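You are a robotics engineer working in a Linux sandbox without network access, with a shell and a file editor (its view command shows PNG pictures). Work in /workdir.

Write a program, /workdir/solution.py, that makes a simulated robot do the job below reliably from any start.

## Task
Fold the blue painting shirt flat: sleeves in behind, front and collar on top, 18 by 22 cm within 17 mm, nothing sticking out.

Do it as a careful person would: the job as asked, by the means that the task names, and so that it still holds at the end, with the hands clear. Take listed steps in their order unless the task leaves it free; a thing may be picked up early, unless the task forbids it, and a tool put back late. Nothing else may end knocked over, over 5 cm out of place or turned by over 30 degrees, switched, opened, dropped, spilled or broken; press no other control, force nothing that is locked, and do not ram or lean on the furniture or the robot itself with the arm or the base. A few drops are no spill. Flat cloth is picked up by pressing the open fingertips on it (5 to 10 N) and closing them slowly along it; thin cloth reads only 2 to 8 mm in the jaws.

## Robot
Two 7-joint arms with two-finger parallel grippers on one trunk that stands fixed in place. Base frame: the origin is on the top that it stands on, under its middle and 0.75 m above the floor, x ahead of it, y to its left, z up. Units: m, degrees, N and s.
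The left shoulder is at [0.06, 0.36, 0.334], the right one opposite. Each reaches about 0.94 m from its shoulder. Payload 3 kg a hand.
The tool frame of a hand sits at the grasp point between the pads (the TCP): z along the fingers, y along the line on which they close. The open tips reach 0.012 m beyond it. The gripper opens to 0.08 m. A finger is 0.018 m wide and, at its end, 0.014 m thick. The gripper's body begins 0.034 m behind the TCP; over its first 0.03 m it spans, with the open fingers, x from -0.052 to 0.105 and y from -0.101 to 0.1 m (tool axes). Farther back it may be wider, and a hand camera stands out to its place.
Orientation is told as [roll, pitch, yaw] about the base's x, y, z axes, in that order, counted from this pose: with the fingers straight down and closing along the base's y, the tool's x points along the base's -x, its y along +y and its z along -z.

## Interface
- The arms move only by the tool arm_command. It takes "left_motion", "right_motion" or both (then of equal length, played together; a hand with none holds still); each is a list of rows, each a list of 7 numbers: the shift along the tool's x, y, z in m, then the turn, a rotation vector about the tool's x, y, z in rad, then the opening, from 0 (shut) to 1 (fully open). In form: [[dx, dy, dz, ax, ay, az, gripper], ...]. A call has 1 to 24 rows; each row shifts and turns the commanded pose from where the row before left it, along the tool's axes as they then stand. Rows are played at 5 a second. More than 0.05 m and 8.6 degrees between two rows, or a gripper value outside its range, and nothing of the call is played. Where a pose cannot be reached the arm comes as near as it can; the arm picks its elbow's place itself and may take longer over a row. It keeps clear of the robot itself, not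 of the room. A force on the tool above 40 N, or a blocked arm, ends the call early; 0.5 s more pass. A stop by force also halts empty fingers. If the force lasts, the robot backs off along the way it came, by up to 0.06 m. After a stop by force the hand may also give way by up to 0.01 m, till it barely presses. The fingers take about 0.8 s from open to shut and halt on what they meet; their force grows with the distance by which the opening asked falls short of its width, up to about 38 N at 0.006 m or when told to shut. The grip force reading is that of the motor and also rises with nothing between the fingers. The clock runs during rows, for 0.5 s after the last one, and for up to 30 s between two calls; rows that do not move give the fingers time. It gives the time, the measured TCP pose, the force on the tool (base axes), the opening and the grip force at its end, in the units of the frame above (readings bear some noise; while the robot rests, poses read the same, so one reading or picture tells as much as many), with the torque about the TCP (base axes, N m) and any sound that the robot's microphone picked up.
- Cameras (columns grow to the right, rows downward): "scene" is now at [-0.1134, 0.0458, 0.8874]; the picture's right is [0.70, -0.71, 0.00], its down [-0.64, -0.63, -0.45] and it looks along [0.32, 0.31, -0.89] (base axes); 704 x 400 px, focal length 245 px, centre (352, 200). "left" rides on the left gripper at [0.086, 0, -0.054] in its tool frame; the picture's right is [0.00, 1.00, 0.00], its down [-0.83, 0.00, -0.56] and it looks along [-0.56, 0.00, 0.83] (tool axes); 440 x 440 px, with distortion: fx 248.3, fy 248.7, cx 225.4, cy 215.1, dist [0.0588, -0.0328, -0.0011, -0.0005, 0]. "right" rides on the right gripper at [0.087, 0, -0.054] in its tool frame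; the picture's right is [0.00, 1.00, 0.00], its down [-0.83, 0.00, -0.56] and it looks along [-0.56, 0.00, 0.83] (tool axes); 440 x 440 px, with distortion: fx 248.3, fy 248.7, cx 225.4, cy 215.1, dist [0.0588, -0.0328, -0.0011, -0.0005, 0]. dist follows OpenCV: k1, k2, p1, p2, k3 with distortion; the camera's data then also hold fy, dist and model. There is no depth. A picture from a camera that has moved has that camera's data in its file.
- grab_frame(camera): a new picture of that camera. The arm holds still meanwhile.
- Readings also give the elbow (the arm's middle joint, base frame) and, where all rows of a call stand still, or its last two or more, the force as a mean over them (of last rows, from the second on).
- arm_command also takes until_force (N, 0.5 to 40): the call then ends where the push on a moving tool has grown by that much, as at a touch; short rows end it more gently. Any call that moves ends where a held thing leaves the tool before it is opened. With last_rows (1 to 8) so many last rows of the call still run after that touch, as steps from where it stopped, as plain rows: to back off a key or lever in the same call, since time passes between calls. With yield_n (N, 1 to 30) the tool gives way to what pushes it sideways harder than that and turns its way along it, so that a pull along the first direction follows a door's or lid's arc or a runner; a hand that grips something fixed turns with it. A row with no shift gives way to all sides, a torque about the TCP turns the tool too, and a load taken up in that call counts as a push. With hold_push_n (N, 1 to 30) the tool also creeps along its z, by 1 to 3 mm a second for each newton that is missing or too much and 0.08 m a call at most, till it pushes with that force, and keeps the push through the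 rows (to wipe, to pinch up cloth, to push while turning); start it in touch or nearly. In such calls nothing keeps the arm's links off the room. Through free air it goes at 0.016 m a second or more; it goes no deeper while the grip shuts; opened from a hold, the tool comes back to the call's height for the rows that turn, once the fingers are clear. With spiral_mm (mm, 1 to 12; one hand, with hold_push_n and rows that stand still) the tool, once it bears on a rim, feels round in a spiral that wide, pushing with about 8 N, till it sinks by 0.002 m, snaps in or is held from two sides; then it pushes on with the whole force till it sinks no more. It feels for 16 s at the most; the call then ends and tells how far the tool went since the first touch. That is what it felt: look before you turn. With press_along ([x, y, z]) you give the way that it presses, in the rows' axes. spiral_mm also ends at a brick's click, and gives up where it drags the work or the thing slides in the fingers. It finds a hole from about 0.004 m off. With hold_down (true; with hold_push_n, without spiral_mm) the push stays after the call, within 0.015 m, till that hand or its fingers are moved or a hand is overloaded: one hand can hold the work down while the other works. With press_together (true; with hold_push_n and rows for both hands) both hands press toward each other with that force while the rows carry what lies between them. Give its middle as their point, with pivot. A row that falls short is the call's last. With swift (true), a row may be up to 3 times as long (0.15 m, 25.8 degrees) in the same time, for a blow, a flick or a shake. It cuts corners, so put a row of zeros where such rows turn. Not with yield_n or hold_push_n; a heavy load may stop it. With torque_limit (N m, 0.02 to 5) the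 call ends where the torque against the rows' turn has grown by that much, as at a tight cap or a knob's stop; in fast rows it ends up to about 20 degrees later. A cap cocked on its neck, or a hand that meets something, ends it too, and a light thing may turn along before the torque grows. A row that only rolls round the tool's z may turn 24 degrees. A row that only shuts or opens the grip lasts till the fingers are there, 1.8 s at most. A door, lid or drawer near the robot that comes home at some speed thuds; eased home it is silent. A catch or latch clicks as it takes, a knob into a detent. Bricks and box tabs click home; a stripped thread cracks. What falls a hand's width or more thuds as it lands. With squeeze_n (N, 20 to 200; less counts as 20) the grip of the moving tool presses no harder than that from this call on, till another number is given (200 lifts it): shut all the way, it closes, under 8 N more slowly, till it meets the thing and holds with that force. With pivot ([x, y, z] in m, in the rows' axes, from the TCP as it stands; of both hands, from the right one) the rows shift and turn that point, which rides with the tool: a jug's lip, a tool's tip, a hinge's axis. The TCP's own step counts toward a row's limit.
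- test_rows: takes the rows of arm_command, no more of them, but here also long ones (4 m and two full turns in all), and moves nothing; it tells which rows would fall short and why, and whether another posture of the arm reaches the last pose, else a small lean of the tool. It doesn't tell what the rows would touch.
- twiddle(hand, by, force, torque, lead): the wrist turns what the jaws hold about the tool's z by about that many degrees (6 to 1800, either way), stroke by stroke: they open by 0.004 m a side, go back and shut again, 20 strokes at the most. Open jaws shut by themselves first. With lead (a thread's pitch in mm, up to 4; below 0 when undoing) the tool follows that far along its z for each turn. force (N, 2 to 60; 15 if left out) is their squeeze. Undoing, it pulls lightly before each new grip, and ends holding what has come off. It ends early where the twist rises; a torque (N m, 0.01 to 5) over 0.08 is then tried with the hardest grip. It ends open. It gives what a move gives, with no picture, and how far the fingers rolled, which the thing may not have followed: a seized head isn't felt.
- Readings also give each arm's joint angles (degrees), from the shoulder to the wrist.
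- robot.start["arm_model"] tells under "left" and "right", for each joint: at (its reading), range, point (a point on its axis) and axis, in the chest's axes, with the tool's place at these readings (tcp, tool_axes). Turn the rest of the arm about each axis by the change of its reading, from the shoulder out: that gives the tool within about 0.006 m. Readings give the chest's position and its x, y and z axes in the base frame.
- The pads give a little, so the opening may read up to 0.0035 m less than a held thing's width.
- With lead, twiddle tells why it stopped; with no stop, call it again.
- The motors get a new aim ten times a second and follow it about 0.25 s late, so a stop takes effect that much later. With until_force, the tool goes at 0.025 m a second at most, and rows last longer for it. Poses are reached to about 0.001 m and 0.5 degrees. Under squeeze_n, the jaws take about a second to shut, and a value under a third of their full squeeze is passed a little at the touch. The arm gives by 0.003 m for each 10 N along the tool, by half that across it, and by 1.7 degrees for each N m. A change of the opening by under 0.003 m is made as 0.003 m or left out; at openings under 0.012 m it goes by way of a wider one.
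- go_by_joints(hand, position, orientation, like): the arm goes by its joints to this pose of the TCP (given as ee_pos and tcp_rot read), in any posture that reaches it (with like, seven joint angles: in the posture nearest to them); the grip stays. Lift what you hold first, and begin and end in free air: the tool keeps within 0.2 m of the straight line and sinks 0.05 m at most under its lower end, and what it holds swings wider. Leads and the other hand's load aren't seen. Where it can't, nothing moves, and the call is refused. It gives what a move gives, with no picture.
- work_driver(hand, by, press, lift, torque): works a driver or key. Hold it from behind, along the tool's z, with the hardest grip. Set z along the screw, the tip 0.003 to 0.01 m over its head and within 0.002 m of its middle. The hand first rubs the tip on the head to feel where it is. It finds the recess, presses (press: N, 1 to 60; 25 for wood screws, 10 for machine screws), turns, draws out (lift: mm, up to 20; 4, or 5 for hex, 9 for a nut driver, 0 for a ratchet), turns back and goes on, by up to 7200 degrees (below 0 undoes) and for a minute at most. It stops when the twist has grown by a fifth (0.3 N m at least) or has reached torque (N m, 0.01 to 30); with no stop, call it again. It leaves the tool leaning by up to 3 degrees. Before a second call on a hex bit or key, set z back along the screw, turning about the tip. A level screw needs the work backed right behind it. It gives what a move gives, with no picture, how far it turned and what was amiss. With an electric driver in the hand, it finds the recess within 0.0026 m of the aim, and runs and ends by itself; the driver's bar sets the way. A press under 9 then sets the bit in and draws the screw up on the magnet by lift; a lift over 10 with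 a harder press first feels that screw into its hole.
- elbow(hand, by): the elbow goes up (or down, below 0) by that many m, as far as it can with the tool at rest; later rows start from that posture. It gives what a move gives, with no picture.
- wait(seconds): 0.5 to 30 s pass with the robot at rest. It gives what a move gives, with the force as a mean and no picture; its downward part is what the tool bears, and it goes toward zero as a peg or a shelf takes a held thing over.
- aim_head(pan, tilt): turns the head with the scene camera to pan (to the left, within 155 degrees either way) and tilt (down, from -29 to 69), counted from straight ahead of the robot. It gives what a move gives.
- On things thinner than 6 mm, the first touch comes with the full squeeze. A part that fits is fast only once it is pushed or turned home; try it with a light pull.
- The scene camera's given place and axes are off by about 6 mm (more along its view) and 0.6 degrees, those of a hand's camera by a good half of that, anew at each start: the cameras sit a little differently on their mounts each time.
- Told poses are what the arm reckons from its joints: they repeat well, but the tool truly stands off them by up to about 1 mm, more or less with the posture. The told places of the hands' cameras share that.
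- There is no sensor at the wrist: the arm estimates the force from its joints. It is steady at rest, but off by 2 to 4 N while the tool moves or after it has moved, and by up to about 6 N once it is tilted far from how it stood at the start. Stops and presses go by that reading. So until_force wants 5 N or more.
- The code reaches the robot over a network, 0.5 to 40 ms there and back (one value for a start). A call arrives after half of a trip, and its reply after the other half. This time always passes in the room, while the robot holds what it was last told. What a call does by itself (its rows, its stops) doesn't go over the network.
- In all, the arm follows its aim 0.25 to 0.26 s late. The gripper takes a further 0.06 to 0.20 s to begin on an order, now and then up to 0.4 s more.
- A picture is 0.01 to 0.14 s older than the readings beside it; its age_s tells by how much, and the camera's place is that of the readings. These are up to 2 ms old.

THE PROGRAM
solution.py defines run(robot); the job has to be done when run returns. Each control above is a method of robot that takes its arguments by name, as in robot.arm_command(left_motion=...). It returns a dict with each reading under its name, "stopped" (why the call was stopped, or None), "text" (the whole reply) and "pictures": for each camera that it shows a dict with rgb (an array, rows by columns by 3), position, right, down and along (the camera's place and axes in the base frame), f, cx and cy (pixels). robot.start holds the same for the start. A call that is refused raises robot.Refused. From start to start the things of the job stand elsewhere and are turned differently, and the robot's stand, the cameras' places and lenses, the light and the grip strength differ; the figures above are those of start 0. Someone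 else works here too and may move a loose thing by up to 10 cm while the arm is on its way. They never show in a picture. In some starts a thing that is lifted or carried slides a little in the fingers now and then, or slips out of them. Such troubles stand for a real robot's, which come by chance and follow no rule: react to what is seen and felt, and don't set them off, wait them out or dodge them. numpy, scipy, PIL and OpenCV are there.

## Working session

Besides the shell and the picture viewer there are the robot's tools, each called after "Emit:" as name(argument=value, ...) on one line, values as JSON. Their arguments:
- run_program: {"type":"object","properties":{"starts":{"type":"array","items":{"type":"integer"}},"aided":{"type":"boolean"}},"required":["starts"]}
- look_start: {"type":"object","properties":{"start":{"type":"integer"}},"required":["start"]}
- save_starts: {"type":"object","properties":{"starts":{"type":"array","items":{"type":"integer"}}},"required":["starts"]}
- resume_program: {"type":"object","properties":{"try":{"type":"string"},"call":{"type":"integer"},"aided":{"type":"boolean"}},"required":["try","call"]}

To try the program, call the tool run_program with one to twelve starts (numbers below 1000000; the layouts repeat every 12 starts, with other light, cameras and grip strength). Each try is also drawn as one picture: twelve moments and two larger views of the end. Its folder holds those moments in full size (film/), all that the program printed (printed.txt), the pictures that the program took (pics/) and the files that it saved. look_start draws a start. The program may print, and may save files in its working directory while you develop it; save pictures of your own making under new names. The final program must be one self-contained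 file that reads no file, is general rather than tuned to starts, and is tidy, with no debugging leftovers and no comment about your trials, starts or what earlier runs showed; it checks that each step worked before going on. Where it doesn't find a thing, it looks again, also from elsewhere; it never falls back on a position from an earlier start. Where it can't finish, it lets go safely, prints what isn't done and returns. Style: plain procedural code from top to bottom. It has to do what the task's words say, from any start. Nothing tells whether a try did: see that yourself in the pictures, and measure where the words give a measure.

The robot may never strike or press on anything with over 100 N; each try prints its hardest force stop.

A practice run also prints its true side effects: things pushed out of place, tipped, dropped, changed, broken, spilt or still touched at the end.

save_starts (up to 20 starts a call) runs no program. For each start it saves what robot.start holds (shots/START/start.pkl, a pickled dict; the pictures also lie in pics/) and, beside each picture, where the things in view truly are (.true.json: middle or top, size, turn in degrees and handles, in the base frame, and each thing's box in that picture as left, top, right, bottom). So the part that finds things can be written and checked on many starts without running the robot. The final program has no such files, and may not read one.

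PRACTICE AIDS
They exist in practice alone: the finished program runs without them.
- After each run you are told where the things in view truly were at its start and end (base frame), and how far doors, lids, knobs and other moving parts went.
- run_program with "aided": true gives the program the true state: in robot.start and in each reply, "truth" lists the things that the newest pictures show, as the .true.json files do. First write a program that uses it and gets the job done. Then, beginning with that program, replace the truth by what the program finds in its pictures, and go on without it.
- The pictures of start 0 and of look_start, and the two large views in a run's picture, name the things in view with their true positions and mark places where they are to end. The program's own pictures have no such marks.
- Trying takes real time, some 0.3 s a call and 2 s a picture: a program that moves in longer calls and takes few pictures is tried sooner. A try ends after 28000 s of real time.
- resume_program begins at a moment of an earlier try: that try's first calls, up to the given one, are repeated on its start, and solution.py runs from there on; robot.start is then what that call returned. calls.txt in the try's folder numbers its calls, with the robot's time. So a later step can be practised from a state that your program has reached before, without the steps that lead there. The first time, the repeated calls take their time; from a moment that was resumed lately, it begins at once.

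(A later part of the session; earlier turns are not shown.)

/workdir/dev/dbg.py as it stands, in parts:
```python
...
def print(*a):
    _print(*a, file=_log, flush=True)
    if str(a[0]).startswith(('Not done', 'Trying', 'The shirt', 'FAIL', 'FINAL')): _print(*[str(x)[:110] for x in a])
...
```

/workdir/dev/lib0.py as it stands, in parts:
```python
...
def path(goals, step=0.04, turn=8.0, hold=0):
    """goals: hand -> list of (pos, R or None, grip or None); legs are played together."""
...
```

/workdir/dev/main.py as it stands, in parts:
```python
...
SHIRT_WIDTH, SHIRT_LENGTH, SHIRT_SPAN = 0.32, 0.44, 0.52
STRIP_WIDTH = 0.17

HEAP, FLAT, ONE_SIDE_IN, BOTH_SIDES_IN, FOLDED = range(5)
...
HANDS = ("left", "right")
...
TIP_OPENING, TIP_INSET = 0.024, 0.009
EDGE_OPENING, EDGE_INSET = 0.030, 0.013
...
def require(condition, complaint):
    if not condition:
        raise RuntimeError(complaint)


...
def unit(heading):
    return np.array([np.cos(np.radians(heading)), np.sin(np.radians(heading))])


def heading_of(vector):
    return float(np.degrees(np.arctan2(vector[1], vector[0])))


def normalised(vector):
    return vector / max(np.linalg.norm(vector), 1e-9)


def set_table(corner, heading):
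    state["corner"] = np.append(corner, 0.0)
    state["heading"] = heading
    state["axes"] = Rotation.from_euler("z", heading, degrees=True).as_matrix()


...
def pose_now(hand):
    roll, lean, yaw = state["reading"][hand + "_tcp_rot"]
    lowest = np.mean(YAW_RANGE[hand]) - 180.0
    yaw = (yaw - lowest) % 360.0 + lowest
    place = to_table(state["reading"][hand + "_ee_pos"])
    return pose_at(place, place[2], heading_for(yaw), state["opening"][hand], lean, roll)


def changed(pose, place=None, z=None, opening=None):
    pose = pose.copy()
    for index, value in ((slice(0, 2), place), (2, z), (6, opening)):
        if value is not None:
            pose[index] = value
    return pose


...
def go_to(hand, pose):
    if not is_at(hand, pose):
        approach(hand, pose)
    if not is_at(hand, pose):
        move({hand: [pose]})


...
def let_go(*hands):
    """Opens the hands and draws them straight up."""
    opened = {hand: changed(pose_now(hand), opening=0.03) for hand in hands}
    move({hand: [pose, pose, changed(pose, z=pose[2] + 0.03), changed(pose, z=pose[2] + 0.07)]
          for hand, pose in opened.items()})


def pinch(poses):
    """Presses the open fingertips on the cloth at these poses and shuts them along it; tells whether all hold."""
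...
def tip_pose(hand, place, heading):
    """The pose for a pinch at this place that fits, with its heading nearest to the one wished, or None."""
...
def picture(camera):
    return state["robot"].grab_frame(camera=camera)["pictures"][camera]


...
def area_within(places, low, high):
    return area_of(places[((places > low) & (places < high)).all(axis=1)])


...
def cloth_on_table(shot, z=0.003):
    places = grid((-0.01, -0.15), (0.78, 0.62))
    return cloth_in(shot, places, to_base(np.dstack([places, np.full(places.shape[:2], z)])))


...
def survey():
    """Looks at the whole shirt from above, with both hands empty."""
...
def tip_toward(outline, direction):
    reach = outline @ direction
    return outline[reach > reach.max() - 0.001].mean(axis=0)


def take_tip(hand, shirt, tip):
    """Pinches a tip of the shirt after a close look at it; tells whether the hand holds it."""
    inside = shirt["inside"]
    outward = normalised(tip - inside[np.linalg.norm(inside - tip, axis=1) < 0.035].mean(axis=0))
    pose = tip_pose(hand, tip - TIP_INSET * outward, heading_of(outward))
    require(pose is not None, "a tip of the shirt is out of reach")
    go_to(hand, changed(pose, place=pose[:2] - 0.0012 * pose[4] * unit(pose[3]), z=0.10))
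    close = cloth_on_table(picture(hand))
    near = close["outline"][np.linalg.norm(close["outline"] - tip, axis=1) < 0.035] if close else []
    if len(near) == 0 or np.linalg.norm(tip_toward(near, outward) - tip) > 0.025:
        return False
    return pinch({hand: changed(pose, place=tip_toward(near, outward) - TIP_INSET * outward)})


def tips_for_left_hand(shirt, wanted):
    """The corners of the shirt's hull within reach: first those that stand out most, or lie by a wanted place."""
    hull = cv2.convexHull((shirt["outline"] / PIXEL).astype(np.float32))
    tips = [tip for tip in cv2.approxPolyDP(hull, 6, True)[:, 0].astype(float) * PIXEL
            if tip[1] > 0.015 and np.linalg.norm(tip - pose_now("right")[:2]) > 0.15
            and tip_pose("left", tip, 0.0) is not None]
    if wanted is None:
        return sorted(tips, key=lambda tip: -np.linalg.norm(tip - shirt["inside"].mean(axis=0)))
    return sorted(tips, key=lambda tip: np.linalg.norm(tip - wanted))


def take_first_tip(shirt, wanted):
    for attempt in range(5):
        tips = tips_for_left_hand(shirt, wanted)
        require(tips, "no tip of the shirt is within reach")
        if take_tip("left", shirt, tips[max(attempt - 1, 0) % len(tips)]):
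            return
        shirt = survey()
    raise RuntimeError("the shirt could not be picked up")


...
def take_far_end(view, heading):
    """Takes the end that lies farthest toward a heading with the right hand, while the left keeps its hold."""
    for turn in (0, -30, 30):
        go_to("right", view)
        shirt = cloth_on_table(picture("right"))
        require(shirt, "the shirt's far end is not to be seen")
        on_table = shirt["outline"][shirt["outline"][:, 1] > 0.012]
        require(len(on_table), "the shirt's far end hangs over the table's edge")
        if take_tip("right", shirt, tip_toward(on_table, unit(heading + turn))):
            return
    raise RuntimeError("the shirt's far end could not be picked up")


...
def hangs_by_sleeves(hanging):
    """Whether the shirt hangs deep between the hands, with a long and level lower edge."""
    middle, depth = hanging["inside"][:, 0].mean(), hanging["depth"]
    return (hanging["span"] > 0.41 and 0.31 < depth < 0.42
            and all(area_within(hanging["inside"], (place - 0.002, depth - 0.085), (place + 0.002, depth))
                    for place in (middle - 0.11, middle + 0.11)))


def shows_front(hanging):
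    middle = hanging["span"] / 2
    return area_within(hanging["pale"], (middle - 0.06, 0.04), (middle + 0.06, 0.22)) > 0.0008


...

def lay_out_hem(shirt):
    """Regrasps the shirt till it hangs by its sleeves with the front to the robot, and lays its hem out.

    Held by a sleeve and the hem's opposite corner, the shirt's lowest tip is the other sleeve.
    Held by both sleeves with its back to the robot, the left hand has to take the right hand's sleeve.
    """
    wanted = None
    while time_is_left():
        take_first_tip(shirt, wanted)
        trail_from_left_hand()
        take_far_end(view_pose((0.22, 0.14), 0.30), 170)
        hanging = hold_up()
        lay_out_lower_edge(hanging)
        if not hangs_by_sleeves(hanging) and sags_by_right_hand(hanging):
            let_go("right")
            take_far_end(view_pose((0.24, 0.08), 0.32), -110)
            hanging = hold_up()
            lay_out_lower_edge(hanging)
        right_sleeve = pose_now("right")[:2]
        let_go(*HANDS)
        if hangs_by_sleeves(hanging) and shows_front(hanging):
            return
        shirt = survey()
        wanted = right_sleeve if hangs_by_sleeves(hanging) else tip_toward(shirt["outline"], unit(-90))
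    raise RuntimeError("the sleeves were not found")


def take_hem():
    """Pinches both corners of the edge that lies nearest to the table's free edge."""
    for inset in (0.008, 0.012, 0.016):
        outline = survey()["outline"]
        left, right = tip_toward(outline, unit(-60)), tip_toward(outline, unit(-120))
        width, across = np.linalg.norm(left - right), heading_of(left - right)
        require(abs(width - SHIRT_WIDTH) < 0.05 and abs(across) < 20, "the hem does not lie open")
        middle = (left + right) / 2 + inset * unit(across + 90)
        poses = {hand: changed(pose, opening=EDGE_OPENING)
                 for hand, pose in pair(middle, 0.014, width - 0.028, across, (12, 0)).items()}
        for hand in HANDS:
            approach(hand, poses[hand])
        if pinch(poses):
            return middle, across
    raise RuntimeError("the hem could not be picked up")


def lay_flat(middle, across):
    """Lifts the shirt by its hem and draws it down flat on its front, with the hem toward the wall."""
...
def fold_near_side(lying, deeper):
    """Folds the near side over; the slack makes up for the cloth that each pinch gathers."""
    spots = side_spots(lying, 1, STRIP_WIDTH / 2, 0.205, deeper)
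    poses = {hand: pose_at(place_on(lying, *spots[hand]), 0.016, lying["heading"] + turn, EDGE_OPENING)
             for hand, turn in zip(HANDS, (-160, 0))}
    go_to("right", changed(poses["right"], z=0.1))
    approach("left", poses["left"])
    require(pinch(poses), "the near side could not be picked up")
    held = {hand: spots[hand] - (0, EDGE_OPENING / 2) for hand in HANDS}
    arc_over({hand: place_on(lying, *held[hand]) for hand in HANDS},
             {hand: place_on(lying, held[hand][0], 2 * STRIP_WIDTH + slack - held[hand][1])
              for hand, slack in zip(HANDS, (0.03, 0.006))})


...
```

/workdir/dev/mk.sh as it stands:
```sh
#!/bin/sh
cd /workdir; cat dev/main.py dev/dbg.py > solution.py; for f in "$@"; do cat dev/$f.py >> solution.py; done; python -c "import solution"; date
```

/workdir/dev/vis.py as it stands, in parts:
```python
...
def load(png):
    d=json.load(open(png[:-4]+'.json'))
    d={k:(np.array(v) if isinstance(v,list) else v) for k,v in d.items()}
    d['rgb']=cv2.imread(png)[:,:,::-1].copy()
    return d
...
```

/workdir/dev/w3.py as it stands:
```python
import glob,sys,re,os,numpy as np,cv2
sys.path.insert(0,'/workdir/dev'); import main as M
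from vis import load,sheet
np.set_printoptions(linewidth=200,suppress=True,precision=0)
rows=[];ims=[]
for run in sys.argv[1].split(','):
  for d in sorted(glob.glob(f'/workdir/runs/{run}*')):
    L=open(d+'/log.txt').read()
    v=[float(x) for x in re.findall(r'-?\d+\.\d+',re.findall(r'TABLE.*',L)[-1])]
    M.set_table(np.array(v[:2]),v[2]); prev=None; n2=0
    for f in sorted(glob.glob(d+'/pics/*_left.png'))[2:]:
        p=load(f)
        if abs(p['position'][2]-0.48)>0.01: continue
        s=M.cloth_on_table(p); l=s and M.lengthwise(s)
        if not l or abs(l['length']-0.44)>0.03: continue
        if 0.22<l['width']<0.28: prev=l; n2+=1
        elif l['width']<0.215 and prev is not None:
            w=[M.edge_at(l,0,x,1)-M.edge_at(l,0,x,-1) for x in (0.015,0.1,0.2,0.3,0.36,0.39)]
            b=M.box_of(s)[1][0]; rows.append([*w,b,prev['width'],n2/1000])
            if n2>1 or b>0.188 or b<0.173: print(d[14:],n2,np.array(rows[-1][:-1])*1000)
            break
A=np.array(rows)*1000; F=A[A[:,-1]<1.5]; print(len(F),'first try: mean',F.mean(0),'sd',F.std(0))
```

```bash
cd /workdir && cat >> dev/w3.py <<'E'
for k,n in ((0,'hem'),(1,'s0.1'),(3,'s0.3'),(5,'s.39'),(6,'box')): print(n,'slope %.2f r %.2f'%(np.polyfit(F[:,7],F[:,k],1)[0],np.corrcoef(F[:,7],F[:,k])[0,1]))
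print(sorted(zip(F[:,7].round().astype(int).tolist(),F[:,6].round().astype(int).tolist())))
E
python dev/w3.py 032,033,035,036 | tail -6
```

```text
hem slope -0.35 r -0.31
s0.1 slope -0.24 r -0.29
s0.3 slope -0.33 r -0.30
s.39 slope -0.37 r -0.29
box slope -0.27 r -0.33
[(234, 188), (238, 183), (238, 187), (240, 181), (242, 176), (242, 180), (243, 188), (245, 183), (246, 176), (246, 181), (247, 179), (248, 177), (248, 178), (248, 184), (249, 181), (249, 182), (250, 174), (250, 177), (250, 181), (250, 184), (250, 187), (251, 172), (251, 180), (251, 193), (252, 171), (252, 174), (252, 179), (253, 178), (253, 185), (253, 187), (254, 174), (254, 175), (254, 176), (255, 180), (256, 178), (257, 181), (257, 183), (260, 178), (261, 177)]
```

```bash
cd /workdir && grep -B3 -A2 "w11.3" runs/036_start53/log.txt | cut -c1-300; python - <<'E'
s=open('dev/main.py').read()
old=s[s.index('def take_tip(hand, shirt, tip):'):s.index('def tips_for_left_hand')]
s=s.replace(old,'''def take_tip(hand, shirt, tip, misses):
    """Pinches a tip of the shirt after a close look at it, deeper after each miss; tells whether the hand holds it."""
    inside = shirt["inside"]
    outward = normalised(tip - inside[np.linalg.norm(inside - tip, axis=1) < 0.035].mean(axis=0))
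    inset = (TIP_INSET + 0.005 * misses) * outward
    pose = tip_pose(hand, tip - inset, heading_of(outward))
    require(pose is not None, "a tip of the shirt is out of reach")
    go_to(hand, changed(pose, place=pose[:2] - 0.0012 * pose[4] * unit(pose[3]), z=0.10))
    close = cloth_on_table(picture(hand))
    near = close["outline"][np.linalg.norm(close["outline"] - tip, axis=1) < 0.035] if close else []
    if len(near) and np.linalg.norm(tip_toward(near, outward) - tip) < 0.025:
        return pinch({hand: changed(pose, place=tip_toward(near, outward) - inset)})
    # Either the shirt has been moved, or the tip stands off the table and the look from above holds good.
    return misses > 0 and pinch({hand: pose})


''')
s=s.replace('take_tip("left", shirt, tips[max(attempt - 1, 0) % len(tips)])','take_tip("left", shirt, tips[attempt // 3 % len(tips)], attempt % 3)').replace('for attempt in range(5):','for attempt in range(6):')
s=s.replace('''    for turn in (0, -30, 30):
        go_to("right", view)''','''    for misses in range(3):
        go_to("right", view)''').replace('tip_toward(on_table, unit(heading + turn)))','tip_toward(on_table, unit(heading)), misses)')
old=s[s.index('        right_sleeve = pose_now("right")[:2]'):s.index('        poses = {hand: changed(pose, opening=EDGE_OPENING)')]
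s=s.replace(old,'''        held = {hand: pose_now(hand)[:2] for hand in HANDS}
        let_go(*HANDS)
        shirt = survey()
        if open_hem(shirt) and shows_front(hanging):
            return shirt
        if open_hem(shirt) or hangs_by_sleeves(hanging):
            wanted = held["left" if shows_front(hanging) else "right"]
        else:
            wanted = tip_toward(shirt["outline"], unit(-90))
    raise RuntimeError("the sleeves were not found")


def take_hem(shirt):
    """Pinches both corners of the hem, deeper after each miss."""
    for inset in (0.008, 0.012, 0.016):
        require(open_hem(shirt), "the hem does not lie open")
        middle, width, across = open_hem(shirt)
        middle = middle + inset * unit(across + 90)
''')
s=s.replace('''            return middle, across
    raise''','''            return middle, across
        shirt = survey()
    raise''')
s=s.replace('''def lay_out_hem(shirt):''','''def open_hem(shirt):
    """The middle, width and heading of the edge that faces the table's free edge, or None if it is not like a hem."""
    left, right = (tip_toward(shirt["outline"], unit(heading)) for heading in (-60, -120))
    width, across = np.linalg.norm(left - right), heading_of(left - right)
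    local = (shirt["inside"] - right) @ np.array([unit(across), unit(across + 90)]).T
    filled = area_within(local, (0.02, 0.01), (width - 0.02, 0.04)) > 0.85 * 0.03 * (width - 0.04)
    if abs(width - SHIRT_WIDTH) < 0.05 and abs(across) < 20 and filled:
        return (left + right) / 2, width, across
    return None


def lay_out_hem(shirt):''')
s=s.replace('''        lay_out_hem(shirt)
        lay_flat(*take_hem())''','''        lay_flat(*take_hem(lay_out_hem(shirt)))''')
s=s.replace('STRIP_WIDTH = 0.17\n','STRIP_WIDTH = 0.169\n')
s=s.replace('''    """Folds the near side over; the slack makes up for the cloth that each pinch gathers."""''','''    """Folds the near side over; the slack makes up for what each pinch gathers and for how far it rolls back."""''')
s=s.replace('zip(HANDS, (0.03, 0.006))','zip(HANDS, (0.03, -0.01 if deeper else 0.006))')
open('dev/main.py','w').write(s)
E
cat > dev/hemtest.py <<'E'
import glob,sys,re,os,ast,numpy as np,cv2
sys.path.insert(0,'/workdir/dev'); import main as M
from vis import load,sheet
res=[]
for d in sorted(glob.glob('/workdir/runs/028*')+glob.glob('/workdir/runs/03[2356]*')):
    L=open(d+'/log.txt').read()
    v=[float(x) for x in re.findall(r'-?\d+\.\d+',re.findall(r'TABLE.*',L)[-1])]
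    M.set_table(np.array(v[:2]),v[2])
    P=sorted(glob.glob(d+'/pics/*.png'))
    for a,f in zip(P,P[1:]):
        if 'scene' in a and 'left' in f and int(os.path.basename(a)[:3])>20:
            s=M.cloth_on_table(load(f))
            left,right=(M.tip_toward(s['outline'],M.unit(h)) for h in (-60,-120))
            w,ac=np.linalg.norm(left-right),M.heading_of(left-right)
            local=(s['inside']-right)@np.array([M.unit(ac),M.unit(ac+90)]).T
            res.append((bool(M.open_hem(s)),f[14:],round(w,3),round(ac),round(M.area_within(local,(0.02,0.01),(w-0.02,0.04))/(0.03*(w-0.04)),2)))
print(np.percentile([r[2:] for r in res if r[0]],[0,5,50,95,100],axis=0), sum(r[0] for r in res))
for r in res:
    if not r[0] or r[4]<0.97: print(r)
E
python dev/hemtest.py
```

```text
275.6/1157 swing | r 0.439 0.250 0.149 90 F[1 1 0] w30.0 g0 J[ 59  -6   8 158   2  28] e0.31 
277.4/1159 n=6  | l 0.483 0.059 0.031 -90 F[1 0 1] w29.8 g0 J[ 37  15  -3 169 -13  -9] e0.64 | r 0.477 0.205 0.033 90 F[0 1 1] w26.9 g0 J[ 64  22   3 144 -21  17] e0.36 
279.1/1165 n=5 until_force | l 0.481 0.060 0.016 -90 F[1 1 2] w26.6 g0 J[ 38  19  -4 168 -12 -12] e0.62 | r 0.478 0.204 0.016 90 F[2 2 3] w26.9 g0 J[ 67  25   1 143 -21  15] e0.37 
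281.5/1175 n=11 hold_push_n | l 0.481 0.060 0.016 -90 F[ 1 -1  3] w11.3 g2 J[ 39  19  -5 168 -12 -12] e0.62 | r 0.477 0.204 0.016 90 F[0 2 3] w10.8 g1 J[ 67  25   1 143 -21  15] e0.37 stopped in row 6 (right hand): the held thing left the tool; the commanded pose is now the measured one
286.6/1194 n=22  | l 0.126 0.050 0.033 -90 F[0 0 1] w2.2 g6 J[ 31  47  11  95 -13  39] e0.52 | r 0.130 0.195 0.033 90 F[-1  2  1] w2.9 g4 J[ 17  22   5 145  -9  13] e0.21 
288.4/1202 n=4  | l 0.126 0.049 0.104 -90 F[0 0 0] w30.2 g0 J[ 31  39  11  97 -10  44] e0.54 | r 0.130 0.196 0.103 90 F[ 0 -1  1] w30.0 g0 J[ 14  10  10 148  -4  22] e0.23 
[[  0.275  -11.       0.99  ]
 [  0.286   -6.       1.    ]
 [  0.298    0.       1.    ]
 [  0.3107   3.1      1.    ]
 [  0.354    8.       1.    ]] 59
(False, '028_start19/pics/149_left.png', np.float64(0.389), -3, np.float64(0.98))
(False, '028_start19/pics/181_left.png', np.float64(0.23), 11, np.float64(1.0))
(False, '028_start19/pics/200_left.png', np.float64(0.444), -3, np.float64(1.0))
(False, '028_start19/pics/251_left.png', np.float64(0.447), -5, np.float64(0.97))
(False, '028_start19/pics/435_left.png', np.float64(0.289), -21, np.float64(1.0))
(False, '033_start45/pics/049_left.png', np.float64(0.221), 7, np.float64(1.0))
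(False, '033_start45/pics/089_left.png', np.float64(0.424), -3, np.float64(1.0))
(False, '033_start45/pics/125_left.png', np.float64(0.483), -2, np.float64(1.0))
(False, '035_start46/pics/090_left.png', np.float64(0.179), 15, np.float64(0.85))
(False, '035_start46/pics/145_left.png', np.float64(0.466), -8, np.float64(0.87))
```

```bash
cd /workdir; wc -l dev/main.py; sed -n 1,420p dev/main.py
```

```text
879 dev/main.py
"""Spread a crumpled shirt out on the table, face down, and fold it to 18 by 22 cm.

The shirt is held up by its sleeves, regrasped at the hem and laid out flat. Then its sides
are folded in and its shoulders are taken over to the hem, which brings front and collar on top.

Places are given in the table's frame, from its far corner: u runs away from the wall,
v away from the free edge, z up. Headings are degrees from u toward v.
A hand's pose is [u, v, z, heading, lean, roll, opening]: the heading is where its camera
stands out, lean tips the wrist away from the camera, roll tips it toward heading + 90.
"""
import cv2
import numpy as np
from scipy.spatial.transform import Rotation

FOLDED_SIZE, TOLERANCE = np.array([0.18, 0.22]), 0.017
SHIRT_WIDTH, SHIRT_LENGTH, SHIRT_SPAN = 0.32, 0.44, 0.52
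STRIP_WIDTH = 0.169

HEAP, FLAT, ONE_SIDE_IN, BOTH_SIDES_IN, FOLDED = range(5)
MOST_STEPS, TIME_LIMIT = 60, 3000

HANDS = ("left", "right")
SHOULDER = {"left": (0.06, 0.36), "right": (0.06, -0.36)}
SHOULDER_HEIGHT, UPPER_ARM, FOREARM, WRIST_OFFSET, HAND_LENGTH = 0.334, 0.3266, 0.3928, 0.088, 0.207
YAW_RANGE = {"left": (-205, 85), "right": (-85, 205)}
PARK = {"left": (0.37, 0.36, 0.42, -30), "right": (0.30, -0.32, 0.45, 45)}
FULL_OPENING = 0.08
TIP_OPENING, TIP_INSET = 0.024, 0.009
EDGE_OPENING, EDGE_INSET = 0.030, 0.013

CAMERA_IN_TOOL = np.array([0.086, 0.0, -0.054])
CAMERA_LEAN = 34.0
FINGER_ROW = 283
PIXEL = 0.001
WOOD_BLUENESS = -0.245

state = {}


# ---------------------------------------------------------------- frames

def require(condition, complaint):
    if not condition:
        raise RuntimeError(complaint)


def time_is_left():
    return state["reading"]["clock"] < TIME_LIMIT


def unit(heading):
    return np.array([np.cos(np.radians(heading)), np.sin(np.radians(heading))])


def heading_of(vector):
    return float(np.degrees(np.arctan2(vector[1], vector[0])))


def normalised(vector):
    return vector / max(np.linalg.norm(vector), 1e-9)


def set_table(corner, heading):
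    state["corner"] = np.append(corner, 0.0)
    state["heading"] = heading
    state["axes"] = Rotation.from_euler("z", heading, degrees=True).as_matrix()


def to_base(point):
    return state["corner"] + np.asarray(point) @ state["axes"].T


def to_table(point):
    point = np.asarray(point, float)
    size = len(point)
    return (point - state["corner"][:size]) @ state["axes"][:size, :size]


def yaw_of(heading):
    return heading + state["heading"] - 180.0


def heading_for(yaw):
    return yaw - state["heading"] + 180.0


def tool_axes(pose):
    angles = [pose[5], pose[4], yaw_of(pose[3])]
    return Rotation.from_euler("xyz", angles, degrees=True).as_matrix() @ np.diag([-1.0, 1.0, -1.0])


def pose_at(place, z, heading, opening=0.0, lean=0.0, roll=0.0):
    return np.array([place[0], place[1], z, heading, lean, roll, opening], float)


def pose_now(hand):
    roll, lean, yaw = state["reading"][hand + "_tcp_rot"]
    lowest = np.mean(YAW_RANGE[hand]) - 180.0
    yaw = (yaw - lowest) % 360.0 + lowest
    place = to_table(state["reading"][hand + "_ee_pos"])
    return pose_at(place, place[2], heading_for(yaw), state["opening"][hand], lean, roll)


def changed(pose, place=None, z=None, opening=None):
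    pose = pose.copy()
    for index, value in ((slice(0, 2), place), (2, z), (6, opening)):
        if value is not None:
            pose[index] = value
    return pose


def park_pose(hand):
    x, y, z, yaw = PARK[hand]
    return pose_at(to_table([x, y]), z, heading_for(yaw), FULL_OPENING)


def pair(middle, z, span, across, leans=(0.0, 0.0)):
    """Poses of both hands about a middle, the left one toward the heading across, cameras outward."""
    return {hand: pose_at(middle + span / 2 * unit(heading), z, heading, lean=lean)
            for hand, heading, lean in zip(HANDS, (across, across + 180.0), leans)}


def through(*pairs):
    return {hand: [poses[hand] for poses in pairs] for hand in HANDS}


def span_now():
    return np.linalg.norm(pose_now("left")[:3] - pose_now("right")[:3])


# ---------------------------------------------------------------- moving

def command(rows, **options):
    """Plays rows, given for each hand, and returns why they were stopped, or None."""
    motions = {hand + "_motion": np.array(rows[hand], float).tolist() for hand in rows}
    state["reading"] = state["robot"].arm_command(**motions, **options)
    for hand in rows:
        state["opening"][hand] = rows[hand][-1][6] * FULL_OPENING
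    return state["reading"]["stopped"]


def row_between(start, end):
    axes = tool_axes(start)
    shift = axes.T @ (to_base(end[:3]) - to_base(start[:3]))
    turn = Rotation.from_matrix(axes.T @ tool_axes(end)).as_rotvec()
    return [*shift, *turn, min(max(end[6] / FULL_OPENING, 0.0), 1.0)]


def rows_through(ways, step, rest=0):
    """Rows that lead each hand through its list of poses, all hands in time with each other."""
    poses = {hand: [pose_now(hand)] for hand in ways}
    for aims in zip(*ways.values()):
        changes = {hand: aim - poses[hand][-1] for hand, aim in zip(ways, aims)}
        count = max(max(np.linalg.norm(change[:3]) / step, (np.linalg.norm(change[3:5]) + abs(change[5])) / 7.5)
                    for change in changes.values())
        count = max(1, int(np.ceil(count)))
        for hand, aim in zip(ways, aims):
            poses[hand] += [changed(aim - changes[hand] * left / count, opening=aim[6])
                            for left in reversed(range(count))]
    for way in poses.values():
        way += way[-1:] * rest
    return {hand: [row_between(a, b) for a, b in zip(way, way[1:])] for hand, way in poses.items()}


def shortfall(poses):
    return max(np.linalg.norm(pose_now(hand)[:3] - pose[:3]) for hand, pose in poses.items())


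def is_at(hand, pose):
    return shortfall({hand: pose}) < 0.005 and np.abs(pose - pose_now(hand))[3:6].max() < 2


def move(ways, step=0.047, rest=0, leeway=0.025):
    """Moves the hands through their poses and makes sure that they arrive."""
    rows = rows_through(ways, step, rest)
    for first in range(0, len(next(iter(rows.values()))), 24):
        stopped = command({hand: rows[hand][first:first + 24] for hand in rows})
        require(not stopped, "a move was stopped: %s" % stopped)
    require(shortfall({hand: way[-1] for hand, way in ways.items()}) < leeway, "a hand fell short of its aim")


def wrist_from_shoulder(hand, pose):
    return to_base(pose[:3]) - HAND_LENGTH * tool_axes(pose)[:, 2] - (*SHOULDER[hand], SHOULDER_HEIGHT)


def angle_between(first, second, opposite):
    """A triangle's angle, from the sides beside it and the one opposite."""
    return np.degrees(np.arccos(np.clip((first ** 2 + second ** 2 - opposite ** 2) / (2 * first * second), -1, 1)))


def plain_posture(hand, pose):
    """Joint angles for about this pose: elbow up, a little to the side that spares the first joint's end stop."""
    wrist = wrist_from_shoulder(hand, pose)
    side, twist = (1, 5.0) if hand == "right" else (-1, 14.0)
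    azimuth = heading_of(wrist)
    reach = np.array([np.linalg.norm(wrist[:2]) - WRIST_OFFSET, wrist[2]])
    shoulder = 75.4 - heading_of(reach) - angle_between(UPPER_ARM, np.linalg.norm(reach), FOREARM)
    elbow = min(206.7 - angle_between(UPPER_ARM, FOREARM, np.linalg.norm(reach)), 173.0)
    return [side * azimuth - twist, shoulder, twist, elbow, 0.0, 180.0 - shoulder - elbow,
            side * (azimuth - yaw_of(pose[3]))]


def swing(hand, pose):
    """Takes a hand to a pose in free air by its joints, which leaves the arm in its plain posture."""
    state["reading"] = state["robot"].go_by_joints(
        hand=hand, position=to_base(pose[:3]).tolist(),
        orientation=[pose[5], pose[4], (yaw_of(pose[3]) + 180) % 360 - 180], like=plain_posture(hand, pose))
    require(shortfall({hand: pose}) < 0.025, "a hand fell short of its aim")


def in_free_air(hand, pose):
    """The nearest pose that is clear of the cloth, the wall and the trunk."""
    if pose[2] > 0.2:
        return changed(pose, place=(max(pose[0], 0.22), pose[1]))
    place = np.clip(pose[:2], (0.22, -0.1), (0.44, 0.25 if hand == "right" else 0.35))
    return pose_at(place, max(pose[2], 0.15), pose[3], pose[6])


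def approach(hand, pose):
    """Takes an empty hand through free air to near a pose, if need be from above and its own side."""
    now, aim = pose_now(hand), in_free_air(hand, pose)
    if not is_at(hand, in_free_air(hand, now)):
        move({hand: [changed(now, z=max(now[2], 0.08)), in_free_air(hand, now)]}, leeway=0.06)
    if is_at(hand, aim):
        return
    try:
        swing(hand, aim)
    except state["robot"].Refused:
        aside = 0.06 * normalised(to_table(SHOULDER[hand]) - aim[:2])
        swing(hand, changed(aim, place=aim[:2] + aside, z=aim[2] + 0.14))
        move({hand: [aim]})


def go_to(hand, pose):
    if not is_at(hand, pose):
        approach(hand, pose)
    if not is_at(hand, pose):
        move({hand: [pose]})


# ---------------------------------------------------------------- holding cloth

def holds(hand):
    return state["opening"][hand] == 0.0 and 0.0007 < state["reading"][hand + "_grip_width"] < 0.016


def has_caught(hand):
    """Whether fingers that have just shut hold cloth; with no force they may halt a little apart on nothing."""
    width, force = (state["reading"][hand + name] for name in ("_grip_width", "_grip_force"))
    return holds(hand) and (force > 3 or width > 0.0018)


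def carry(ways, step=0.035, rest=0):
    """Moves hands that hold the shirt and makes sure that they still do."""
    move(ways, step, rest)
    require(all(holds(hand) for hand in ways), "the shirt slipped out of the fingers")


def let_go(*hands):
    """Opens the hands and draws them straight up."""
    opened = {hand: changed(pose_now(hand), opening=0.03) for hand in hands}
    move({hand: [pose, pose, changed(pose, z=pose[2] + 0.03), changed(pose, z=pose[2] + 0.07)]
          for hand, pose in opened.items()})


def pinch(poses):
    """Presses the open fingertips on the cloth at these poses and shuts them along it; tells whether all hold."""
    move({hand: [changed(pose, z=0.06), changed(pose, z=pose[2] + 0.014)] for hand, pose in poses.items()})
    command(rows_through({hand: [changed(pose, z=0.011)] for hand, pose in poses.items()}, 0.005), until_force=6)
    command({hand: [[0, 0, 0, 0, 0, 0, opening / FULL_OPENING]
                    for opening in (pose[6], *np.linspace(pose[6], 0.0125, 5), *[0.0] * 5)]
             for hand, pose in poses.items()}, hold_push_n=7)
    if all(has_caught(hand) for hand in poses):
        return True
    let_go(*poses)
    return False


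def put_down():
    """Opens the hands; what hangs from them is first laid down well inside the table's edges."""
    shut = [hand for hand in HANDS if state["opening"][hand] == 0.0]
    bearers = [hand for hand in shut if holds(hand) and pose_now(hand)[2] > 0.13][:1]
    others = [hand for hand in shut if hand not in bearers]
    if others:
        let_go(*others)
    for bearer in bearers:
        other = HANDS[1 - HANDS.index(bearer)]
        approach(other, park_pose(other))
        now = pose_now(bearer)
        move({bearer: [pose_at((0.24, 0.17), now[2], now[3]), pose_at((0.42, 0.19), 0.07, now[3])]})
        let_go(bearer)


def hand_fits(hand, pose):
    """Whether the hand keeps clear of the wall, the mast and the arms' feet, within its reach."""
    rim = [(x, y, z) for x in (-0.04, 0.035) for y in (-0.101, 0.0, 0.101) for z in (-0.035, -0.1)]
    rim += [(0.105, y, z) for y in (-0.025, 0.025) for z in (-0.035, -0.08)]
    rim += [(*(0.065 * unit(angle)), -0.2) for angle in range(0, 360, 45)]
    rim = (to_base(pose[:3]) + np.array(rim) @ tool_axes(pose).T)[:, :2]
    return (YAW_RANGE[hand][0] <= yaw_of(pose[3]) <= YAW_RANGE[hand][1]
            and min(to_table(point)[0] for point in rim) > 0.015
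            and np.linalg.norm(rim, axis=1).min() > 0.07
            and all(np.linalg.norm(rim - foot, axis=1).min() > 0.11 for foot in SHOULDER.values())
            and np.linalg.norm(wrist_from_shoulder(hand, pose)[:2]) > 0.32)


def tip_pose(hand, place, heading):
    """The pose for a pinch at this place that fits, with its heading nearest to the one wished, or None."""
    for turn in sorted(range(-180, 180, 15), key=abs):
        for lean in (0, 15, 30):
            for lap in (0, -360, 360):
                pose = pose_at(place, 0.02, heading + turn + lap, TIP_OPENING, lean)
                if hand_fits(hand, pose):
                    return pose
    return None


# ---------------------------------------------------------------- seeing

def picture(camera):
    return state["robot"].grab_frame(camera=camera)["pictures"][camera]


def blueness(shot):
    """How blue each pixel is; the camera's colour cast is told by the table's wood and taken out."""
    rgb = cv2.GaussianBlur(np.asarray(shot["rgb"], np.float32), (0, 0), 0.7)
    blue = (rgb[..., 2] - rgb[..., 0]) / (rgb[..., 2] + rgb[..., 0] + 12.0)
    wood = np.median(blue[blue < np.percentile(blue, 5) + 0.1])
    return blue - float(np.clip(wood - WOOD_BLUENESS, -0.08, 0.08))


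def sample(shot, points):
    """The picture's blueness at these base points, and where it shows them."""
    rays = points - shot["position"]
    depth = rays @ shot["along"]
    x, y = (rays @ shot[axis] / np.maximum(depth, 1e-3) for axis in ("right", "down"))
    rows, columns = shot["rgb"].shape[:2]
    if "dist" in shot:
        k1, k2, p1, p2, k3 = shot["dist"]
        r2 = np.minimum(x * x + y * y, 2.0)
        bulge = 1 + r2 * (k1 + r2 * (k2 + r2 * k3))
        x, y = (x * bulge + 2 * p1 * x * y + p2 * (r2 + 2 * x * x),
                y * bulge + 2 * p2 * x * y + p1 * (r2 + 2 * y * y))
        rows = FINGER_ROW
    column = (shot["cx"] + shot["f"] * x).astype(np.float32)
    row = (shot["cy"] + shot.get("fy", shot["f"]) * y).astype(np.float32)
    seen = (depth > 0.02) & (column > 0) & (column < columns - 1) & (row > 0) & (row < rows - 1)
    return cv2.remap(blueness(shot), column, row, cv2.INTER_LINEAR), seen


def grid(low, high):
    first, second = (np.arange(a, b, PIXEL) for a, b in zip(low, high))
    return np.stack(np.meshgrid(first, second, indexing="ij"), axis=-1)


def largest_patch(mask):
    count, labels, stats, _ = cv2.connectedComponentsWithStats(mask.astype(np.uint8))
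    return labels == 1 + np.argmax(stats[1:, cv2.CC_STAT_AREA]) if count > 1 else mask


def area_of(places):
    return len(places) * PIXEL ** 2


def area_within(places, low, high):
    return area_of(places[((places > low) & (places < high)).all(axis=1)])


def cloth_in(shot, places, points):
    """The shirt in a picture, on a grid of places that lie at these base points, or None.

    It is given by the places inside it, those on its outline and the pale ones in its hull, which show its print.
    """
    blue, seen = sample(shot, points)
    sure = cv2.morphologyEx(((blue > 0.17) & seen).astype(np.uint8), cv2.MORPH_OPEN, np.ones((4, 4), np.uint8))
    near = cv2.dilate(sure, np.ones((11, 11), np.uint8)) > 0
    mask = largest_patch(near & seen & (blue > 0.06))
    if area_of(places[mask]) < 0.0003:
        return None
    contour = max(cv2.findContours(mask.astype(np.uint8), cv2.RETR_EXTERNAL, cv2.CHAIN_APPROX_NONE)[0], key=len)
    filled, hull = (cv2.drawContours(np.zeros(mask.shape, np.uint8), [line], 0, 1, cv2.FILLED) > 0
                    for line in (contour, cv2.convexHull(contour)))
    rim = contour[:, 0, 1], contour[:, 0, 0]
    cut = cv2.dilate((~seen).astype(np.uint8), np.ones((5, 5), np.uint8))[rim] > 0
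    if cut.sum() > len(cut) - 20:
        return None
    return {"inside": places[filled], "outline": places[rim][~cut], "pale": places[hull & (blue < 0.03)],
            "whole": cut.sum() < 15}


def cloth_on_table(shot, z=0.003):
    places = grid((-0.01, -0.15), (0.78, 0.62))
    return cloth_in(shot, places, to_base(np.dstack([places, np.full(places.shape[:2], z)])))


def cloth_between_hands():
    """The hanging shirt, by distance from the right hand and depth under the hands."""
    start, end = (to_base(pose_now(hand)[:3]) for hand in ("right", "left"))
    places = grid((-0.15, -0.04), (span_now() + 0.15, start[2]))
    points = start + places[..., :1] * normalised(end - start) - places[..., 1:] * np.array([0.0, 0.0, 1.0])
    shirt = cloth_in(picture("scene"), places, points)
    require(shirt, "the shirt is not to be seen between the hands")
    return dict(shirt, span=span_now(), depth=shirt["outline"][:, 1].max())


def view_pose(place, height):
    """The pose in which a hand's camera looks straight down from over this place."""
    pose = pose_at(place, height, 90.0, FULL_OPENING, CAMERA_LEAN)
    pose[:3] -= state["axes"].T @ tool_axes(pose) @ CAMERA_IN_TOOL
    return pose


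def fit_line(points):
    """A point on the line that most of these points follow, and its direction."""
    line = cv2.fitLine(points.astype(np.float32) / PIXEL, cv2.DIST_HUBER, 1.0, 0.01, 0.001).ravel().astype(float)
    return line[2:] * PIXEL, line[:2]


def table_in(shot):
    """The table's far corner and the heading of u in the base frame, or None."""
```

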